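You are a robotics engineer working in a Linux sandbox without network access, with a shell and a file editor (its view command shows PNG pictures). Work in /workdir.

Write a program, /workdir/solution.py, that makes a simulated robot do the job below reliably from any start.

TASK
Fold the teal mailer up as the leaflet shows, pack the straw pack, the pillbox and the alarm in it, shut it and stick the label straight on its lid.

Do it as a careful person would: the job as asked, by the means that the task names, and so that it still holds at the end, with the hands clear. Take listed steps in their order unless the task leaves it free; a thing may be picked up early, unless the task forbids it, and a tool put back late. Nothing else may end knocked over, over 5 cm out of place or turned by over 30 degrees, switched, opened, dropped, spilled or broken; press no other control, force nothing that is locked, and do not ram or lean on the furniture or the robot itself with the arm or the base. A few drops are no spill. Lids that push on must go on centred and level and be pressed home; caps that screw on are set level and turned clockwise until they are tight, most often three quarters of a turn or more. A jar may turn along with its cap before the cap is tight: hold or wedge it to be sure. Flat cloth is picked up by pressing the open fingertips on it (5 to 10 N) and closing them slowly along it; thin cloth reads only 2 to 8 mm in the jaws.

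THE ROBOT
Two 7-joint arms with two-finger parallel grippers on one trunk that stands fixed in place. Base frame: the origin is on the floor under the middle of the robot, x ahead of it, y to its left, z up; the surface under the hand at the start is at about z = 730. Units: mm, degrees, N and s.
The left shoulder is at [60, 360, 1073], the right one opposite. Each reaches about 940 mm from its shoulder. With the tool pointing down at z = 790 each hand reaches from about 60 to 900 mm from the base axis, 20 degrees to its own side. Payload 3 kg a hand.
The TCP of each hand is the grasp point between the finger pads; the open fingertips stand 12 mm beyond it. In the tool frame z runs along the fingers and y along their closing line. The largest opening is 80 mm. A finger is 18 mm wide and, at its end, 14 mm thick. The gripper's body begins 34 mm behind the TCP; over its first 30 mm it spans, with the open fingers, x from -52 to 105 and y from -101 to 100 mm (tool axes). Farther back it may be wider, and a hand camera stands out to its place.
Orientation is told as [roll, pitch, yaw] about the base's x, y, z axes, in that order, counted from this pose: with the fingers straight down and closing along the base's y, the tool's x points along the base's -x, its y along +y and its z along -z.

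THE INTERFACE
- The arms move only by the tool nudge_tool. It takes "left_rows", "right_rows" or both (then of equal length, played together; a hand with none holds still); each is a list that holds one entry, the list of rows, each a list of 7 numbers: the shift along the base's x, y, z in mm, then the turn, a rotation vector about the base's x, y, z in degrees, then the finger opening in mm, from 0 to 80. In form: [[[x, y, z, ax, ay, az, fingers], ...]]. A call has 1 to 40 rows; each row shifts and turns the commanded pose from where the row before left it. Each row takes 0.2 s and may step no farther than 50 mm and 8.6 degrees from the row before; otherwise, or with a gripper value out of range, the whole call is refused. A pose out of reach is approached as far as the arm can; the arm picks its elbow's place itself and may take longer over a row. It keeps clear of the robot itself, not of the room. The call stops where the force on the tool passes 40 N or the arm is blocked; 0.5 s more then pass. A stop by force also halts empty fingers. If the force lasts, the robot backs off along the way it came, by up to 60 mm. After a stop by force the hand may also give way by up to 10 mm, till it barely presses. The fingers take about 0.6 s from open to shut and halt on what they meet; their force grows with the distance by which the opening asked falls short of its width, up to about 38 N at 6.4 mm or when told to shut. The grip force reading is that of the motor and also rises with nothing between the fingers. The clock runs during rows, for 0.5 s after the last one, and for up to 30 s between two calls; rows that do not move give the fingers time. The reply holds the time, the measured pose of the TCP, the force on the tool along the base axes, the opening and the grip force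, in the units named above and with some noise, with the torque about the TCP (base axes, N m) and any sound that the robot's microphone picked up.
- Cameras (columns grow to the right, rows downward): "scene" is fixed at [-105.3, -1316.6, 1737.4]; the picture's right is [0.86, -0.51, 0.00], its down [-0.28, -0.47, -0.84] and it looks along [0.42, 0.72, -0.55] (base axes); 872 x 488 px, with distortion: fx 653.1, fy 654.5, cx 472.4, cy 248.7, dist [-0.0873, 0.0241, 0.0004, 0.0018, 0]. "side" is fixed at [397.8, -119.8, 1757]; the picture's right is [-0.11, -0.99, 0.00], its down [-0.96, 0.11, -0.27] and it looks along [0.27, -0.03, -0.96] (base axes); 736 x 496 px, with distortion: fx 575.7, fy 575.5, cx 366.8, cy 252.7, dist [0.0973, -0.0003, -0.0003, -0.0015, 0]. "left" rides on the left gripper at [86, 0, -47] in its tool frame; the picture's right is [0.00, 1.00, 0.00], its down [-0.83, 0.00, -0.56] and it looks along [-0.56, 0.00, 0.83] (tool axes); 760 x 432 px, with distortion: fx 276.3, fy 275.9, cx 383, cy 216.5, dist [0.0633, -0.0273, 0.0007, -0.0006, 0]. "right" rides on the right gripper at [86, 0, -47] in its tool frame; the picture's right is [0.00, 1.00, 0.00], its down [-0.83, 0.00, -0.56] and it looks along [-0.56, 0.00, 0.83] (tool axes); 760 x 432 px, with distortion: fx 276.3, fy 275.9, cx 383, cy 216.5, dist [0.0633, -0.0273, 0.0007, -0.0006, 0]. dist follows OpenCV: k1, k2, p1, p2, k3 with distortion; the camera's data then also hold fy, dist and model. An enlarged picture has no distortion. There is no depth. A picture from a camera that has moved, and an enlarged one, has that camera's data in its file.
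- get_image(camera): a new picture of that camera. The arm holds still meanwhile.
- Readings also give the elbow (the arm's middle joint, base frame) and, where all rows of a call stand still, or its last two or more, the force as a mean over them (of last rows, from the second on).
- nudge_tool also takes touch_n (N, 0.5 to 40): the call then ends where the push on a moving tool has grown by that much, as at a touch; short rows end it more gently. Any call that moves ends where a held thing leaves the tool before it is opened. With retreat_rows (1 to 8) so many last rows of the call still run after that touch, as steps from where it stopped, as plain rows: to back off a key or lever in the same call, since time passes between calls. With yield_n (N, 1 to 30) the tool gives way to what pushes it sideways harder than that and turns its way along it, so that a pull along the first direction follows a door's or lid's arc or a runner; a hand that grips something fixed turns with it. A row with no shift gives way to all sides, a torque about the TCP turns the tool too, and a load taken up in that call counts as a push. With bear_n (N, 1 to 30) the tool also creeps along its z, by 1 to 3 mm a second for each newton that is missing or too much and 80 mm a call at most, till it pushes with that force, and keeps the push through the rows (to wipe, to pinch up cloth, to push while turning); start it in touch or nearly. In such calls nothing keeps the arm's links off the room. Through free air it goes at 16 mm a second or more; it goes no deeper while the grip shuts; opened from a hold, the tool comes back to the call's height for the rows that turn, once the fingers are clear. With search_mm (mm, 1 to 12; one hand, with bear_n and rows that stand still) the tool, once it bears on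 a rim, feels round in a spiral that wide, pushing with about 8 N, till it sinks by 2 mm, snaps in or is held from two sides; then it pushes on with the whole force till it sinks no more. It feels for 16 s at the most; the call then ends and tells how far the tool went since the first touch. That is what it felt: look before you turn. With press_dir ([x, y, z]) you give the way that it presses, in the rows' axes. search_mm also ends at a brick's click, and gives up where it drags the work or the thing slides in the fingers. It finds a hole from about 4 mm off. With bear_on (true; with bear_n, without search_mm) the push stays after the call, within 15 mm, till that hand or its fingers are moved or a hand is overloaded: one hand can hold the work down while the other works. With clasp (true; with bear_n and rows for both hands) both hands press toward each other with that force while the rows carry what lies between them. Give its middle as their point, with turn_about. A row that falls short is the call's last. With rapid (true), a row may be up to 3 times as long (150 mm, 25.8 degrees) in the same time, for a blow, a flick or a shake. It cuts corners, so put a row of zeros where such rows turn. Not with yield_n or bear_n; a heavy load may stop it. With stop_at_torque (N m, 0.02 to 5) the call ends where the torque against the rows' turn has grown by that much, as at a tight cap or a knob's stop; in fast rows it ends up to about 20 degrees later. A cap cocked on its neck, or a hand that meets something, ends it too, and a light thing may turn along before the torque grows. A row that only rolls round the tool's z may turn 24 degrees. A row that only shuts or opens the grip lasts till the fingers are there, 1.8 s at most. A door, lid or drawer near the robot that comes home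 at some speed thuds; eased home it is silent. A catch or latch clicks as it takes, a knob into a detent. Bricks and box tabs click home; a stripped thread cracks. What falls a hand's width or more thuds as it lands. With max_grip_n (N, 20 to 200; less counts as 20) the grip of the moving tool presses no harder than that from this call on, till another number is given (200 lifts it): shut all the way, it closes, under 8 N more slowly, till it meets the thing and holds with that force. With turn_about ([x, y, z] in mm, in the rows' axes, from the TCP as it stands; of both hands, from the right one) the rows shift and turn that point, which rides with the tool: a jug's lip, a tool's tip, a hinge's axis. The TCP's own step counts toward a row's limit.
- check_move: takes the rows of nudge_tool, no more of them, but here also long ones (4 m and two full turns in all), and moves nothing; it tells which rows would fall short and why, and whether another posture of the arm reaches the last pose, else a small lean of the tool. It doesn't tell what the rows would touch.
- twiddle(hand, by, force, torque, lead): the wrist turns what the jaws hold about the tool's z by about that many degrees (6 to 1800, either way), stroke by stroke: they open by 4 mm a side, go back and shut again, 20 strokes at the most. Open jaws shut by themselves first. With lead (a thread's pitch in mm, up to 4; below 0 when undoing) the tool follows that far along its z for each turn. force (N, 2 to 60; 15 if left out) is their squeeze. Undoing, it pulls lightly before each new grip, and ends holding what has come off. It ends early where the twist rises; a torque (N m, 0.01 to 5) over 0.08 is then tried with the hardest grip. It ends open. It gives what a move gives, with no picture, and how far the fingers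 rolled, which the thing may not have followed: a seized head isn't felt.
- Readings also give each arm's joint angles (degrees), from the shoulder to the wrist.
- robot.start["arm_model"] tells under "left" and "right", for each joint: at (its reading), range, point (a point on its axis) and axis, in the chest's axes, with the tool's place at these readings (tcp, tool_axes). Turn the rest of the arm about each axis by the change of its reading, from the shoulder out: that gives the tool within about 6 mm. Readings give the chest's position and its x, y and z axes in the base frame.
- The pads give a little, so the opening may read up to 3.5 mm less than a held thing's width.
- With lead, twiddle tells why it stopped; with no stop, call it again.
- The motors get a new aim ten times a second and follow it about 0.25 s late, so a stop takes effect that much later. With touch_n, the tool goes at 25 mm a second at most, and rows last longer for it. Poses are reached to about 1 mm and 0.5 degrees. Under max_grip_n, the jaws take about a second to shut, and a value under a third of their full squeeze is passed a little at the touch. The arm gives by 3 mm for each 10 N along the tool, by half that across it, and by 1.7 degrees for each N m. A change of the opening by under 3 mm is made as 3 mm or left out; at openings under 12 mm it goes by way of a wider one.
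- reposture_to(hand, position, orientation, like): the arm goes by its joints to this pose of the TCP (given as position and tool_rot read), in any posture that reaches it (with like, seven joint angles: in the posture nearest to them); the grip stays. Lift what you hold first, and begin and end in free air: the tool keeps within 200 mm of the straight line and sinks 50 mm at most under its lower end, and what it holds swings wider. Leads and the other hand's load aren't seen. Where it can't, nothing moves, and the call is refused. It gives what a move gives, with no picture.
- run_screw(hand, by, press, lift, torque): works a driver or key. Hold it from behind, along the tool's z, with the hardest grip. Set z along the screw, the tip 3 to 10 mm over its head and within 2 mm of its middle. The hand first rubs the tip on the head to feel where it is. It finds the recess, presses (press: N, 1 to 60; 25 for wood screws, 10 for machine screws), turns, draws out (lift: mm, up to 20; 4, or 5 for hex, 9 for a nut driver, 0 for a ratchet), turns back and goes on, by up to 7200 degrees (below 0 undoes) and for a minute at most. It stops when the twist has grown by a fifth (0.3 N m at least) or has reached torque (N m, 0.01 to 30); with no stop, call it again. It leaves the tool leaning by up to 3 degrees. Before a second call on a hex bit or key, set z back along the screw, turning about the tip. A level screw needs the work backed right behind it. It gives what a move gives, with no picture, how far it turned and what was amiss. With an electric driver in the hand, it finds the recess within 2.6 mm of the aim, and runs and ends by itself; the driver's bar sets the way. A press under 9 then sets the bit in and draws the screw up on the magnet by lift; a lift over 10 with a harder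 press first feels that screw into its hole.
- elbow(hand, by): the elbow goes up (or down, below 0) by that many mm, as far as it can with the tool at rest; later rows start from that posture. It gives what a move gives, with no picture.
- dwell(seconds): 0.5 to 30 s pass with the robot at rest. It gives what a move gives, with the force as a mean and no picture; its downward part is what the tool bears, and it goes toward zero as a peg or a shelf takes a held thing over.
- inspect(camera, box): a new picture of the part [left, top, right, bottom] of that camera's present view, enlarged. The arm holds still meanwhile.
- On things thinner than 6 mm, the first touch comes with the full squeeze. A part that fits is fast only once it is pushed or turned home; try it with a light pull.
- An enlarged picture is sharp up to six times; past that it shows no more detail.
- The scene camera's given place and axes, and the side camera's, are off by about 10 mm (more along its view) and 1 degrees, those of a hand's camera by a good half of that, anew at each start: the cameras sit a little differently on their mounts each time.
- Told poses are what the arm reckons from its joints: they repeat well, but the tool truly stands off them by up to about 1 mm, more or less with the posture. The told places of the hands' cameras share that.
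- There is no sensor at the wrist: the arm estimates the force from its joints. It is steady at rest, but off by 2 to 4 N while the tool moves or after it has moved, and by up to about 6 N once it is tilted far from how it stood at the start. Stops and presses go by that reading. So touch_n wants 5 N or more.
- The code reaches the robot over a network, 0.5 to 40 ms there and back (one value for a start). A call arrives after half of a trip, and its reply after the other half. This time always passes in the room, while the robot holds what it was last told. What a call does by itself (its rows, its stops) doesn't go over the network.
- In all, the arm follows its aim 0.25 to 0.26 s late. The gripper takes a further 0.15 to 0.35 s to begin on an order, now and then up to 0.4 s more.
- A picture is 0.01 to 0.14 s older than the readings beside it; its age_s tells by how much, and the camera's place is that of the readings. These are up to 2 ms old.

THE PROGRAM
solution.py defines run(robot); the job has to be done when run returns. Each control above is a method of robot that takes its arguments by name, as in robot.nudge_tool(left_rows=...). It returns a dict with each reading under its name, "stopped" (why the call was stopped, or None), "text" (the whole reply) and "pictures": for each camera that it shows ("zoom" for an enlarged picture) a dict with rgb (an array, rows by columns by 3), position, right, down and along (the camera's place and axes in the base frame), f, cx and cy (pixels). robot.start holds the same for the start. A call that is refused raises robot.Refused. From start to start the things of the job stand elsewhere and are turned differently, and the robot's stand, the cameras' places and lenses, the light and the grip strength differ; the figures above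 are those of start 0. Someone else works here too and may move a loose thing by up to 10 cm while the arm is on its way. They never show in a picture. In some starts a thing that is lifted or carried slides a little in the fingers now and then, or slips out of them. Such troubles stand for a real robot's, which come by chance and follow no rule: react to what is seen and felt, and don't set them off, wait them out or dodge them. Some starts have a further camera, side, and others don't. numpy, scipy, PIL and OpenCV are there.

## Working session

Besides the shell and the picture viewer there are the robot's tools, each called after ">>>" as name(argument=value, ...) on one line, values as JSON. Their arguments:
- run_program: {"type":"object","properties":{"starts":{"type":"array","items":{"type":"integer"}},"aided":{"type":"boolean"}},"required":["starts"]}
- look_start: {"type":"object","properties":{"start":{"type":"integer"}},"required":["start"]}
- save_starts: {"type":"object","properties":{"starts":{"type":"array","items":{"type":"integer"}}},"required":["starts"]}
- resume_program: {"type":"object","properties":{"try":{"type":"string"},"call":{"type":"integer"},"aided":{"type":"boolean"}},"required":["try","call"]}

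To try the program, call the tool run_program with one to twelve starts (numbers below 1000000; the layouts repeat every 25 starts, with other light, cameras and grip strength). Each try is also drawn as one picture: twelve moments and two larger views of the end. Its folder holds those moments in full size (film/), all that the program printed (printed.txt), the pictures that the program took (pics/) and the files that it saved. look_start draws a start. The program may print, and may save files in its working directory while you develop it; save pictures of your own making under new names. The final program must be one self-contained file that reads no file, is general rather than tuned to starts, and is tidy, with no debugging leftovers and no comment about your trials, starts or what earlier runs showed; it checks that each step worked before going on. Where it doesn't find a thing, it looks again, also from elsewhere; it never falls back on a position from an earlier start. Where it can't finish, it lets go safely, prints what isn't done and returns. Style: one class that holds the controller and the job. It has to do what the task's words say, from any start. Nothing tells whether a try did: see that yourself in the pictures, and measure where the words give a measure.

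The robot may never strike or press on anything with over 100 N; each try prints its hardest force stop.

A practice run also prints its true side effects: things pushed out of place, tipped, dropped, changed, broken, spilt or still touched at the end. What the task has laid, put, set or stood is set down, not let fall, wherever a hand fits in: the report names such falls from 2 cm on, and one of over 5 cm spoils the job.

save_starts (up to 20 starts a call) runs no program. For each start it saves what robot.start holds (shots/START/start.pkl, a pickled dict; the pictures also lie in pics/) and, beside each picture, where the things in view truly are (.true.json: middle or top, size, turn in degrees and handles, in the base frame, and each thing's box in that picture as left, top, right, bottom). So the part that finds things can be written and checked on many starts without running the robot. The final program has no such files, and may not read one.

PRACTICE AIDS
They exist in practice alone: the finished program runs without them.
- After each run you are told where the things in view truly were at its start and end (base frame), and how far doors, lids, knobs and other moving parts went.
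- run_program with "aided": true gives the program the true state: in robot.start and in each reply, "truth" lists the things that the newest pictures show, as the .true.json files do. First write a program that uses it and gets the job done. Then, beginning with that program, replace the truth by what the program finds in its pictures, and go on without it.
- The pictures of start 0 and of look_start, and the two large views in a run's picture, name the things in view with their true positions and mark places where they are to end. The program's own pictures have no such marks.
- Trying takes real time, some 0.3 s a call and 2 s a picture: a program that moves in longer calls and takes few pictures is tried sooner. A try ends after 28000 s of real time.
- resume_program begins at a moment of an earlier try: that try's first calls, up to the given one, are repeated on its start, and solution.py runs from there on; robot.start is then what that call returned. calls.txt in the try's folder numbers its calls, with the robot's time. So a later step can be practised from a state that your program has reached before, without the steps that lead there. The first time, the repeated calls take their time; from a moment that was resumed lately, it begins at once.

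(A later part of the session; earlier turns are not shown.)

```bash
cd /workdir; ls; ls dev runs | head -120; wc -l src/*.py
```

```text
__pycache__
dev
main.py
pics
runs
shots
solution.py
src
src_v1
start0
dev:
__pycache__
arm.py
build.py
dry.py
e1.py
ed.py
fake.py
geo.py
lay.py
lib.py
m.png
m2.png
model.py
mont.py
off.py
ortho.png
ortho.py
paths.py
post.py
seq.py
summ.py
t_arm.py
t_cal.py
t_col.py
t_edge.py
t_feas.py
t_find.py
t_geo.py
t_ik.py
t_lab.py
t_lab2.py
t_leaf.py
t_post.py
t_roll.py
t_trace.py
t_wall.py
t_wing.py
t_x.py
tile.py
tr.py
wrap.py

runs:
003_start2
004_start2
005_start2
006_start2
007_start2
008_start2
009_start2
010_start2
011_start2
012_start2
013_start2
014_start2
015_start2
016_start6
017_start6
018_start6
019_start6
020_start6
021_start6
022_start6
023_start6
024_start6
025_start6
026_start6
027_start6
028_start6
029_start6
030_start6
031_start6
032_start6
033_start6
034_start6
035_start6
036_start6
037_start6
038_start6
039_start6
040_start6
041_start6
042_start6
043_start6
044_start6
045_start6
046_start6
047_start6
048_start6
049_start6
050_start6
051_start6
052_start6
053_start6
054_start6
055_start6
056_start6
057_start6
058_start6
059_start6
060_start6
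061_start100
061_start101
061_start102
061_start103
061_start104
061_start105
061_start110
061_start112
061_start114
061_start116
061_start120
061_start122
062_start125
062_start126
062_start127
062_start128
063_start1
063_start5
   379 src/a_head.py
   255 src/b_arm.py
   323 src/c_paths.py
   265 src/e_move.py
   257 src/f_see.py
   143 src/g_plan.py
   445 src/h_job.py
  2067 total
```

```bash
cd /workdir; cat src/a_head.py src/b_arm.py
```

```text
"""Folds the teal mailer, packs it, shuts it and labels it with two arms and their cameras.

Units are mm, degrees, N and s. The mailer's frame has its origin under the middle of the floor
panel, X along the long side, Y toward the lid and Z up. A pose is (TCP, tool axes, jaw opening).
Steps that are done on both sides are written for the right side and mirrored for the left.
"""
from functools import partial

import cv2
import numpy as np
from scipy.spatial.distance import cdist
from scipy.spatial.transform import Rotation

HANDS = ('left', 'right')
SIDES = {1: 'right', -1: 'left'}
TABLE = 730.0
UP = np.array([0.0, 0.0, 1.0])
TOOL_DOWN = np.diag([-1.0, 1.0, -1.0])
TIP = 12.3                      # from the TCP to the fingertips
CARD = 2.7                      # thickness of the card
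HALF = CARD / 2
LID_TOP = 65.7
SET_TIME = 10                   # a crease that is held bent for so long springs back least
ELBOW_ROOM = 570.0              # with the hands so far ahead the elbows swing freely
TRAVEL = 250                    # fingertips at this height pass over the upright lid

COLOURS = {'table': (140, 125, 97), 'pink': (165, 100, 120), 'red': (125, 40, 35),
           'orange': (150, 75, 32), 'yellow': (150, 120, 28), 'green': (45, 95, 48),
           'teal': (40, 88, 86), 'blue': (40, 63, 112), 'violet': (78, 45, 108),
           'grey': (80, 80, 77), 'white': (180, 177, 166), 'black': (42, 44, 46)}
# For each thing: length, width, foot and top of its coloured part; its colours; the colours
# that tell it from the others; and the colours around it.
THINGS = {'straw pack': ((130, 36, 0, 16), 'pink', 'pink', 'table teal'),
          'pillbox': ((119, 32, 16, 16), 'red orange yellow green teal blue violet', 'green blue violet', 'table'),
          'alarm': ((62, 40, 0, 15), 'grey black red', 'red', 'table teal'),
          'label': ((55, 80, 75, 75), 'white', 'white', 'grey black')}
FEEDER = (120, 118, 0, 75)
ITEMS = ('straw pack', 'pillbox', 'alarm')
LEAFLET = np.array([(-210, 0, 0), (210, 0, 0), (210, 96, 265), (-210, 96, 265)], float)
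LABEL_AHEAD = 43                # from the feeder's middle to the label's
LABEL_TAB = 26                  # the stiff end of the label that overhangs the peel bar
LABEL_X = 21                    # where the leaflet shows the label on the lid
PLAN_STEP = 4                   # the grid on which the table is mapped
PLAN = np.mgrid[200.0:1100:PLAN_STEP, -700.0:750:PLAN_STEP].transpose(1, 2, 0)


# ---------------------------------------------------------------------------- geometry

def cos_sin(angle):
    return np.cos(np.radians(angle)), np.sin(np.radians(angle))


def wrap(angle, period=360):
    return (angle + period / 2) % period - period / 2


def turn(vector):
    """The matrix of a rotation vector."""
    return cv2.Rodrigues(np.radians(np.array(vector, float)))[0]


def turn_between(first, second):
    return Rotation.from_matrix(second @ first.T).as_rotvec(degrees=True)


def frame(place):
    """Origin and axes of something that stands on the table at (x, y, yaw)."""
    return np.array([place[0], place[1], TABLE]), turn([0, 0, place[2]])


def placed(place, points):
    """Points of a thing's own frame, flat or with heights, in the base frame."""
    origin, axes = frame(place)
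    points = np.asarray(points, float)
    size = points.shape[-1]
    return points @ axes[:size, :size].T + origin[:size]


def offset_to(start, goal, period=360):
    """The shift and the shortest turn from one place to another."""
    return np.r_[np.subtract(goal, start)[:2], wrap(goal[2] - start[2], period)]


def near(start, goal, distance, angle, period=360):
    x, y, yaw = offset_to(start, goal, period)
    return np.hypot(x, y) < distance and abs(yaw) < angle


def between(start, goal):
    """Places a few mm and degrees apart that lead from one place to another."""
    offset = offset_to(start, goal)
    count = int(max(np.hypot(*offset[:2]) / 12, abs(offset[2]) / 3)) + 2
    return list(start + np.linspace(0, 1, count)[:, None] * offset)


def rectangle(length, width):
    return np.array([(-1, -1), (1, -1), (1, 1), (-1, 1)]) * (length / 2, width / 2)


def at_height(points, z):
    return np.c_[points, np.full(len(points), float(z))]


def feeder_of(label):
    """The feeder's place for a label's, whose tab points along its -Y."""
    return np.r_[placed(label, (0, LABEL_AHEAD)), label[2]]


def rim_samples(outline, spacing):
    """Points along a counter-clockwise outline, and its outward normals there."""
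    points, normals = [], []
    for start, end in zip(outline, np.roll(outline, -1, 0)):
        length = np.linalg.norm(end - start)
        count = max(1, int(length / spacing))
        points += [start + (end - start) * (i + 0.5) / count for i in range(count)]
        normals += [np.array([end[1] - start[1], start[0] - end[0]]) / length] * count
    return np.array(points), np.array(normals)


def distance_outside(outline, points):
    """How far each point lies outside an outline; below zero inside it."""
    outline = np.asarray(outline, np.float32)
    return -np.array([cv2.pointPolygonTest(outline, (float(x), float(y)), True) for x, y in points])


def climb(score, start, steps, halvings):
    """Maximises a score by stepping along one coordinate at a time."""
    best, steps = np.array(start, float), np.array(steps, float)
    top = score(best)
    for _ in range(halvings + 1):
        for _ in range(20):
            before = top
            for move in np.diag(steps):
                for trial in (best + move, best - move):
                    value = score(trial)
                    if value > top:
                        best, top = trial, value
                        break
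            if top == before:
                break
        steps /= 2
    return best, top


# ---------------------------------------------------------------------------- the mailer

def mailer_panels():
    """For each panel: its parent, its crease, its outline in the flat blank and its rim."""
    def both_x(half):
        return half + [(-x, y) for x, y in half[::-1]]

    def both_y(half):
        return half + [(x, -y) for x, y in half[::-1]]

    ear = [(90, 55), (133.5, 54.8), (137.5, 59), (137.3, 96.5), (112.5, 111), (90, 112.3)]
    wing = [(82, 118), (91, 118.8), (98.5, 121.5), (109, 128), (121, 139.3), (128.5, 148.5),
            (136, 160), (136, 189), (82, 208.7)]
    flap = [(77.4, 214.4), (77.5, 248), (76, 257), (70.5, 265), (64, 269.5), (56, 271.3)]
    front = [(1, -103.4), (7, -106), (12, -114), (90, -114), (90, -51.5)]
    rows = [('floor', None, (0, 0), (0, 0), both_x([(93.3, -51.5), (93.3, 51.5)])),
            ('front wall', 'floor', (0, -51.5), (0, -1), both_x(front)),
            ('back wall', 'floor', (0, 51.5), (0, 1), both_x([(90, 51.5), (90, 114.5)])),
            ('lid', 'back wall', (0, 114.5), (0, 1), both_x([(82.5, 114.5), (82.5, 214.4)])),
            ('tuck flap', 'lid', (0, 214.4), (0, 1), both_x(flap))]
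    for sign, side in SIDES.items():
        for name, parent, crease, outline in (
                ('front ear', 'front wall', 90, [(x, -y) for x, y in ear]),
                ('back ear', 'back wall', 90, ear),
                ('outer wall', 'floor', 93.3, both_y([(93.3, 53), (156.3, 53)])),
                ('wall top', f'{side} outer wall', 156.3, both_y([(156.3, 49), (163, 48.6)])),
                ('inner wall', f'{side} wall top', 163, both_y([(163, 48.6), (224.2, 45.5)])),
                ('lid wing', 'lid', 82, wing)):
            rows.append((f'{side} {name}', parent, (sign * crease, 0), (sign, 0),
                         [(sign * x, y) for x, y in outline]))
    panels = {}
    for name, parent, crease, outward, outline in rows:
        outline = np.array(outline, float)
        if cv2.contourArea(outline.astype(np.float32), oriented=True) < 0:
            outline = outline[::-1]
        rim, normals = rim_samples(outline, 6)
        panels[name] = dict(parent=parent, crease=np.array([*crease, HALF]), outline=outline,
                            axis=np.cross([*outward, 0], UP), rim=rim, normals=normals)
    for name, panel in panels.items():
        beyond = panel['rim'] + panel['normals']
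        joined = [other for key, other in panels.items()
                  if key == panel['parent'] or other['parent'] == name]
        panel['creased'] = np.any([distance_outside(other['outline'], beyond) < 0
                                   for other in joined], axis=0)
    return panels


PANELS = mailer_panels()


def panel_frames(place, fold):
    """For each panel, the shift and turn that take it from the flat blank to the base frame."""
    frames = {}
    for name, panel in PANELS.items():
        if panel['parent'] is None:
            frames[name] = frame(place)
            continue
        shift, axes = frames[panel['parent']]
        bend = turn(panel['axis'] * fold[name])
        frames[name] = shift + axes @ (panel['crease'] - bend @ panel['crease']), axes @ bend
    return frames


def mailer_points(place, fold, names=PANELS):
    frames = panel_frames(place, fold)
    return np.vstack([at_height(PANELS[name]['rim'][::2], HALF) @ frames[name][1].T + frames[name][0]
                      for name in names])


def blank_supported(place, edge):
    return placed(place, (0, 45))[0] > edge + 45


def facing_height(view, shift, axes):
    """The height in the blank of that face of a panel which a camera sees."""
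    return CARD if (view['eye'] - shift) @ axes[:, 2] > HALF else 0.0


def mailer_faces(view, frames):
    return [at_height(PANELS[name]['outline'], facing_height(view, shift, axes)) @ axes.T + shift
            for name, (shift, axes) in frames.items()]


# ---------------------------------------------------------------------------- pictures

def aim_view(view, mount):
    """The view with its camera set off from the told place by a turn and a shift of its mount."""
    axes = turn(mount[:3]) @ view['told axes']
    return dict(view, axes=axes, eye=view['told eye'] + mount[3:] @ view['told axes'])


def project(view, points):
    seen = (points - view['eye']) @ view['axes'].T
    depth = np.maximum(seen[..., 2], 5)
    x, y = seen[..., 0] / depth, seen[..., 1] / depth
    k1, k2, p1, p2, k3 = view['dist']
    r2 = np.minimum(x * x + y * y, 3)
    gain = 1 + r2 * (k1 + r2 * (k2 + r2 * k3))
    u = x * gain + 2 * p1 * x * y + p2 * (r2 + 2 * x * x)
    v = y * gain + p1 * (r2 + 2 * y * y) + 2 * p2 * x * y
    return np.clip(np.stack([u, v], -1) * view['focal'] + view['centre'], -5000, 5000)


def sample(image, pixels):
    pixels = np.asarray(pixels, np.float32)
    return cv2.remap(image, pixels[..., 0], pixels[..., 1], cv2.INTER_LINEAR,
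                     borderMode=cv2.BORDER_CONSTANT)


def paint(shape, polygons, scale=1.0):
    mask = np.zeros(shape, np.uint8)
    for polygon in polygons:
        corners = np.round(((polygon + 0.5) * scale - 0.5) * 8).astype(np.int32)
        cv2.fillPoly(mask, [corners], 1, shift=3)
    return mask


def hull(pixels):
    return cv2.convexHull(pixels.astype(np.float32))[:, 0]


def hide(view, solids):
    """Marks what some convex solids cover in a view as not to be used."""
    outlines = [hull(project(view, solid)) for solid in solids
                if ((solid - view['eye']) @ view['axes'][2]).min() > 10]
    view['free'] = view['free'] * (1 - cv2.dilate(paint(view['free'].shape, outlines), np.ones((15, 15))))


def block_corners(size):
    return np.vstack([at_height(rectangle(*size[:2]), z) for z in size[2:]])


def overlap(votes, polygons, scale=1.0):
    """The sum of a map of votes within the polygons."""
    return cv2.sumElems(votes * paint(votes.shape, polygons, scale))[0]


def name_colours(rgb):
    """For each pixel, the number of the nearest of COLOURS; hue counts more than brightness."""
    def features(colours):
        logs = np.log(colours + 10)
        return logs - 0.72 * logs.mean(-1, keepdims=True)

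    known = features(np.array(list(COLOURS.values()), np.float32))
    seen = features(cv2.GaussianBlur(rgb, (0, 0), 0.7))
    return np.argmax(seen @ known.T - (known ** 2).sum(1) / 2, -1).astype(np.uint8)


def coloured(view, names):
    return np.isin(view['colours'], [list(COLOURS).index(name) for name in names.split()])


def colour_votes(view, wanted, tolerated=''):
    """+1 where a view shows the wanted colours, 0 where tolerated ones or the robot, else -1."""
    return (2.0 * coloured(view, wanted) + coloured(view, tolerated) - 1).astype(np.float32) * view['free']


def covered(views, votes, corners):
    """The sum of the views' votes within the outline of a solid."""
    return sum(overlap(vote, [hull(project(view, corners))]) for view, vote in zip(views, votes))


def filled(views, colours, corners):
    """The share of a solid's visible outline that shows certain colours."""
    shown = covered(views, [coloured(view, colours) * view['free'] for view in views], corners)
    return shown / max(150, covered(views, [view['free'] for view in views], corners))


def fit_solid(views, colours, corners_at, start, steps):
    """Finds the values for which a solid's outline covers certain colours best; and their share."""
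    votes = [colour_votes(view, colours) for view in views]
    values, _ = climb(lambda values: covered(views, votes, corners_at(values)), start, steps, 5)
    return values, filled(views, colours, corners_at(values))


def plan_patch(length, width, yaw):
    """A rectangle as a filter on the grid of PLAN."""
    return paint((51, 51), [25 + placed((0, 0, yaw), rectangle(length, width))[:, ::-1] / PLAN_STEP])


def edge_offsets(image, pixels, normals, reach):
    """Along each normal: how far off the image drops most, and by how much."""
    steps = np.arange(-reach - 3, reach + 3.01, 0.5)
    profiles = sample(image, pixels[:, None] + steps[:, None] * normals[:, None])
    drops = np.maximum(profiles[:, :-4] - profiles[:, 4:], 0)
    steps = steps[2:-2]
    peaks = steps[np.argmax(drops * np.exp(-0.5 * (steps / reach) ** 2), 1)]
    weights = drops ** 2 * (np.abs(steps - peaks[:, None]) <= 2) + 1e-9
    return weights @ steps / weights.sum(1), np.sqrt(weights.max(1))


def unit_normals(view, points, along, beyond):
    """Pixels of rim points, and the normals in the picture that point out of their face."""
    pixels = project(view, points)
    tangent = project(view, points + along) - pixels
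    normals = np.c_[tangent[:, 1], -tangent[:, 0]]
    normals /= np.linalg.norm(normals, axis=1, keepdims=True) + 1e-9
    outward = np.sum((project(view, points + beyond) - pixels) * normals, 1)
    return pixels, normals * np.where(outward < 0, -1, 1)[:, None]


def mailer_edges(view, frames, reach):
    """Matches the model's outline with the teal's: (panel, points, normals, pixels seen)."""
    faces = [project(view, face) for face in mailer_faces(view, frames)]
    model = cv2.morphologyEx(paint(view['teal'].shape, faces), cv2.MORPH_CLOSE, np.ones((5, 5)))
    matches, expected = [], 0
    for name, (shift, axes) in frames.items():
        panel = PANELS[name]
        near = facing_height(view, shift, axes)
        points = at_height(panel['rim'], near)
        beyond = at_height(panel['normals'], 0)
        points = points + beyond * HALF * 0.7 * panel['creased'][:, None]
        pixels, normals = unit_normals(view, points @ axes.T + shift,
                                       np.cross(UP, beyond) @ axes.T, beyond @ axes.T)
        across = pixels[:, None] + np.array([-4, 0, 2.5, 5])[:, None] * normals[:, None]
        on_outline = (sample(model, across)[:, 2:] == 0).all(1)
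        on_outline &= (sample(view['free'], across) > 0).all(1)
        offsets, drops = edge_offsets(view['green'], pixels, normals, reach)
        seen = pixels + offsets[:, None] * normals
        teal = sample(view['teal'], seen[:, None] + np.array([-2, 2.5])[:, None] * normals[:, None])
        good = on_outline & (drops > 6) & (teal[:, 0] > 0) & (teal[:, 1] == 0)
        expected += on_outline.sum()
        if good.any():
            matches.append((name, points[good], normals[good], seen[good]))
    return matches, expected


def refine(misses, start, prior, spread, tolerance):
    """One robust Gauss-Newton step; also gives the misses before it and the uncertainty."""
    miss = misses(start)
    slopes = np.array([(misses(start + step) - miss) / 0.1 for step in 0.1 * np.eye(len(start))]).T
    weights = 1 / (1 + (miss / tolerance) ** 2) ** 2 / 2
    inverse = np.linalg.inv(slopes.T @ (slopes * weights[:, None]) + np.diag(1 / spread ** 2))
    step = inverse @ (slopes.T @ (miss * weights) + (start - prior) / spread ** 2)
    return start - step, miss, np.sqrt(np.diag(inverse))


# ---------------------------------------------------------------------------- hands and arms

def tool(camera, lean=0.0, toward=0.0):
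    """Tool axes by headings: the camera's side of the hand, and where the hand leans."""
    cos, sin = cos_sin(toward)
    return turn([-lean * sin, lean * cos, 0]) @ turn([0, 0, camera - 180]) @ TOOL_DOWN


def leaning(right, forward, camera=-90):
    """Tool axes for a hand that leans to the right and toward the front wall."""
    return tool(camera, np.hypot(right, forward), np.degrees(np.arctan2(-forward, right)))


def pose(point, axes, jaws, on=(0, 0, TIP)):
    """The pose that puts a point on the tool, by default the tip, at a point."""
    return np.array(point, float) - axes @ on, axes, jaws


def lifted(start, height, jaws=None):
    return start[0] + height * UP, start[1], start[2] if jaws is None else jaws


def gripping(start, jaws):
    return start[0], start[1], jaws


def withdrawn(start, distance):
    """A pose drawn back along its own fingers."""
    return start[0] - distance * start[1][:, 2], start[1], start[2]


def swung_about(start, point, vector):
    """A pose carried along by a turn about a point."""
    return point + turn(vector) @ (start[0] - point), turn(vector) @ start[1], start[2]


def tip_at(start, height):
    """A pose moved up or down, so that upright fingertips would be at a height over the table."""
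    return lifted(start, TABLE + height + TIP - start[0][2])


def overhead(start, height=TRAVEL):
    return max(start, tip_at(start, height), key=lambda step: step[0][2])


def posed(place, poses, side=1):
    """Poses of a thing's own frame in the base frame; mirrored for the left side."""
    origin, axes = frame(place)
    return [(origin + axes @ (tcp * [side, 1, 1]), axes @ (spin * [[side], [1], [1]] * [1, side, 1]), jaws)
            for tcp, spin, jaws in poses]


def heading(hand, axes):
    """How far a hand is turned from the middle of its range, in which its camera is outward."""
    return wrap(np.degrees(np.arctan2(axes[1, 0], axes[0, 0])) - (90 if hand == 'left' else -100))


def divided(starts, paths, speed, spin):
    """Cuts the paths of one or both hands into poses that lie one row apart."""
    steps, starts = [], dict(starts)
    for goals in zip(*paths.values()):
        legs = {}
        for hand, (tcp, axes, jaws) in zip(paths, goals):
            start, start_axes, _ = starts[hand]
            yaw = heading(hand, axes) - heading(hand, start_axes)
            yaw = yaw * UP * (abs(yaw) > 120)
            legs[hand] = tcp - start, yaw, turn_between(turn(yaw) @ start_axes, axes), jaws
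        count = max(int(max(np.linalg.norm(shift) / speed, (abs(yaw[2]) + np.linalg.norm(rest)) / spin) + 0.999)
                    for shift, yaw, rest, _ in legs.values())
        for part in np.linspace(0, 1, max(count, 1) + 1)[1:]:
            steps.append({hand: (starts[hand][0] + part * shift,
                                 turn(part * rest) @ turn(part * yaw) @ starts[hand][1], jaws)
                          for hand, (shift, yaw, rest, jaws) in legs.items()})
        starts.update(steps[-1])
    return steps


def finger_corners(jaws, sign):
    return np.array([(side * x, sign * (jaws / 2 + y), z) for side in (1, -1) for x, y, z in (
        (9, 0, TIP), (9, 14, TIP), (10.5, 26, -24), (10.5, 26, -40), (10.5, 11, -40), (9, 0, -8))])


CUBE = np.indices((2, 2, 2)).reshape(3, -1).T * 2 - 1
# Boxes as their lowest and highest corners. The first of each set widens with the jaws.
HAND_BOXES = np.array([((-10, -19, -34), (10, 19, TIP)), ((-22, -101, -112), (22, 101, -34)),
                       ((-52, -14, -90), (0, 14, -45)), ((28, -17, -104), (112, 17, -45)),
                       ((-44, -44, -290), (44, 44, -105))], float)
LOADED_BOXES = np.vstack([HAND_BOXES, [((-85, -22, -8), (85, 22, TIP + 10))]])
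BLANK_BOXES = np.array([((-228, -53, 0), (228, 53, 30)), ((-138, -114, 0), (138, 205, 30)),
                        ((-78, 0, 0), (78, 272, 30)), ((-175, -95, 0), (175, 95, 30))], float)
TRAY_BOXES = np.array([((-228, -53, 0), (228, 53, 30)), ((-140, -70, 0), (140, 70, 70)),
                       ((-136, 0, 60), (136, 205, 150))], float)


def box_gap(boxes, poses, points):
    """How near some boxes, carried through poses, come to points; below zero they touch."""
    origins, axes, jaws = (np.array(column) for column in zip(*poses))
    local = (points - origins[:, None]) @ axes
    gaps = []
    for number, (low, high) in enumerate(boxes):
        half = (high - low) / 2 + (number == 0) * jaws[:, None, None] * [0, 0.5, 0]
        gaps.append((np.abs(local - (low + high) / 2) - half).max(-1).min())
    return min(gaps)


def sweep_gap(sweep, points):
    """The same for a sweep: a list of (boxes, poses)."""
    return min(box_gap(boxes, poses, points) for boxes, poses in sweep)


def sliding(boxes, *places):
    """The sweep of the mailer along a route."""
    return [(boxes, [(*frame(place), 0) for leg in zip(places, places[1:]) for place in between(*leg)])]


def block_points(place, size):
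    rim = rim_samples(rectangle(*size[:2]), 12)[0]
    return placed(place, np.vstack([at_height(rim, z) for z in np.arange(size[3], 0, -25)]))


def leaflet_points(place):
    across, up = np.mgrid[0:1:22j, 0.03:1:12j].reshape(2, -1, 1)
    return placed(place, LEAFLET[0] + across * (LEAFLET[1] - LEAFLET[0]) + up * (LEAFLET[3] - LEAFLET[0]))


def lowest_corner(axes, jaws):
    """The point of the fingertips that meets a level surface first."""
    corners = np.array([(x, y, TIP) for x in (-9, 9) for y in (-jaws / 2 - 14, jaws / 2 + 14)])
    heights = corners @ axes[2]
    return corners[heights < heights.min() + 0.3].mean(0)


def arm_model(start, hand):
    told = start['arm_model'][hand]
    chest, chest_axes = np.array(start['chest position']), np.array(start['chest axes'])
    axes = np.array(told['axis']) @ chest_axes
    axes /= np.linalg.norm(axes, axis=1, keepdims=True)
    tool_axes = Rotation.from_matrix((np.array(told['tool_axes']) @ chest_axes).T).as_matrix()
    return dict(at=np.array(told['at']), range=np.array(told['range']), axes=axes,
                cross=np.array([np.cross(np.eye(3), axis) for axis in axes]),
                points=chest + np.array(told['point']) @ chest_axes, tool=tool_axes,
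                tcp=chest + np.array(told['tcp']) @ chest_axes, sign=1 if hand == 'right' else -1)


def forward(arm, postures):
    """For rows of joint angles: the joints' points and axes, the TCP and the tool's axes."""
    spin, shift = np.tile(np.eye(3), (len(postures), 1, 1)), np.zeros((len(postures), 3))
    points, axes = [], []
    for j, cross in enumerate(arm['cross']):
        cos, sin = cos_sin((postures[:, j] - arm['at'][j])[:, None, None])
        points.append(spin @ arm['points'][j] + shift)
        axes.append(spin @ arm['axes'][j])
        spin = spin @ (np.eye(3) + sin * cross + (1 - cos) * (cross @ cross))
        shift = points[-1] - spin @ arm['points'][j]
    return np.stack(points, 1), np.stack(axes, 1), spin @ arm['tcp'] + shift, spin @ arm['tool']


def step_toward(arm, postures, tcp, tool_axes):
    """The smallest change of the joints toward a pose, as the arm's own controller makes it."""
    points, axes, now, spin = forward(arm, postures)
    error = np.c_[(tcp - now) / 300,
                  Rotation.from_matrix(tool_axes @ spin.transpose(0, 2, 1)).as_rotvec()]
    rates = np.concatenate([np.cross(axes, now[:, None] - points) / 300, axes], 2)
    gram = rates.transpose(0, 2, 1) @ rates + 1e-5 * np.eye(6)
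    change = np.degrees(rates @ np.linalg.solve(gram, error[..., None]))[..., 0]
    return postures + np.clip(change, -20, 20)


def follow(arm, postures, path):
    """The postures that the arm has at each pose of a path, for several that it may start in."""
    _, _, tcps, spins = forward(arm, postures[:1])
    start, start_axes, passed = tcps[0], spins[0], [postures]
    for tcp, axes, _ in path:
        swing = turn_between(start_axes, axes)
        count = int(max(np.linalg.norm(tcp - start) / 12, np.linalg.norm(swing) / 2.5) + 0.95)
        for i in range(1, count + 1):
            postures = step_toward(arm, postures, start + (tcp - start) * i / count,
                                   turn(swing * i / count) @ start_axes)
        passed.append(postures)
        start, start_axes = tcp, axes
    return np.array(passed)


def overreach(arm, poses):
    """By how much the wrist, in the worst of some poses, is too far from the shoulder or too near."""
    x, y, z = np.array([(tcp - arm['points'][0]) @ axes for tcp, axes, _ in poses]).T
    spans = np.hypot(np.hypot(x, y) - 88, z - 208)
    return max(spans.max() - 708, 262 - spans.min())


def postures_for(arm, tcp, axes, near, count=60):
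    """Postures that reach a pose, found from a given one and from others spread over the range."""
    low, high = arm['range'].T
    postures = np.random.default_rng(0).uniform(0, 1, (count, 7))
    postures = low + (high - low) * (0.5 + (postures - 0.5) * [0.6, 0.4, 0.5, 0.5, 0.8, 0.5, 0.8])
    postures[:, 1] += 30
    postures[0] = near
    for _ in range(40):
        postures = np.clip(step_toward(arm, postures, tcp, axes), low + 1, high - 1)
    _, _, tcps, spins = forward(arm, postures)
    return postures[(np.linalg.norm(tcps - tcp, axis=1) < 1) & (np.abs(spins - axes).max((1, 2)) < 0.01)]


def joint_room(arm, postures):
    return np.minimum(postures - arm['range'][:, 0], arm['range'][:, 1] - postures).min(-1)


def elbow_swings(arm, posture):
    """The chain of postures in which the tool stays where it is, and this one's number in it."""
    _, _, tcp, spin = forward(arm, posture[None])
    chains = []
    for sign in (1, -1):
        now, way, chain = posture[None], sign * np.array([-1.0, 0, 1, 0, 0, 0, 0]), []
        for i in range(1, 61):
            points, axes, _, _ = forward(arm, now)
            free = np.linalg.svd(np.c_[np.cross(axes[0], tcp - points[0]) / 300, axes[0]].T)[2][-1]
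            way = free * np.sign(free @ way)
            now = step_toward(arm, now + 4 * way, tcp[0], spin[0])
            if joint_room(arm, now)[0] < min(8, joint_room(arm, posture)):
                break
            if i % 3 == 0:
                chain.append(step_toward(arm, now, tcp[0], spin[0])[0])
        chains.append(chain)
    return np.array(chains[1][::-1] + [posture] + chains[0]), len(chains[1])


def shortfall(value, wanted):
    return np.maximum(wanted - value, 0)


def crowding(gap):
    """The cost of a gap between the arms."""
    return 4 * shortfall(gap, 32) + 0.3 * shortfall(gap, 70)


BALL_RADII = np.array([75, 60, 60, 38, 40, 50, 52, 52, 48, 50, 47])


def arm_balls(arm, postures):
    """Middles of the balls that stand for the arm, from the elbow to the hand."""
    points, axes, tcp, spin = forward(arm, postures.reshape(-1, 7))
    wrist, along, bulge = points[:, 4], arm['sign'] * axes[:, 4], arm['sign'] * axes[:, 5]
    balls = [points[:, 3]]
    balls += [wrist - back * along + out * bulge for back, out in (
        (300, 0), (230, 0), (150, 62), (80, 78), (0, 88), (0, 40), (0, -10))]
    balls += [tcp - back * spin[:, :, 2] for back in (247, 182, 117)]
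    return np.stack(balls, 1).reshape(*postures.shape[:-1], len(BALL_RADII), 3)


def arm_gap(first, second):
    """The narrowest gap between the balls of two arms."""
    apart = np.linalg.norm(first[..., :, None, :] - second[..., None, :, :], axis=-1)
    return (apart - BALL_RADII[:, None] - BALL_RADII).min((-1, -2))
```

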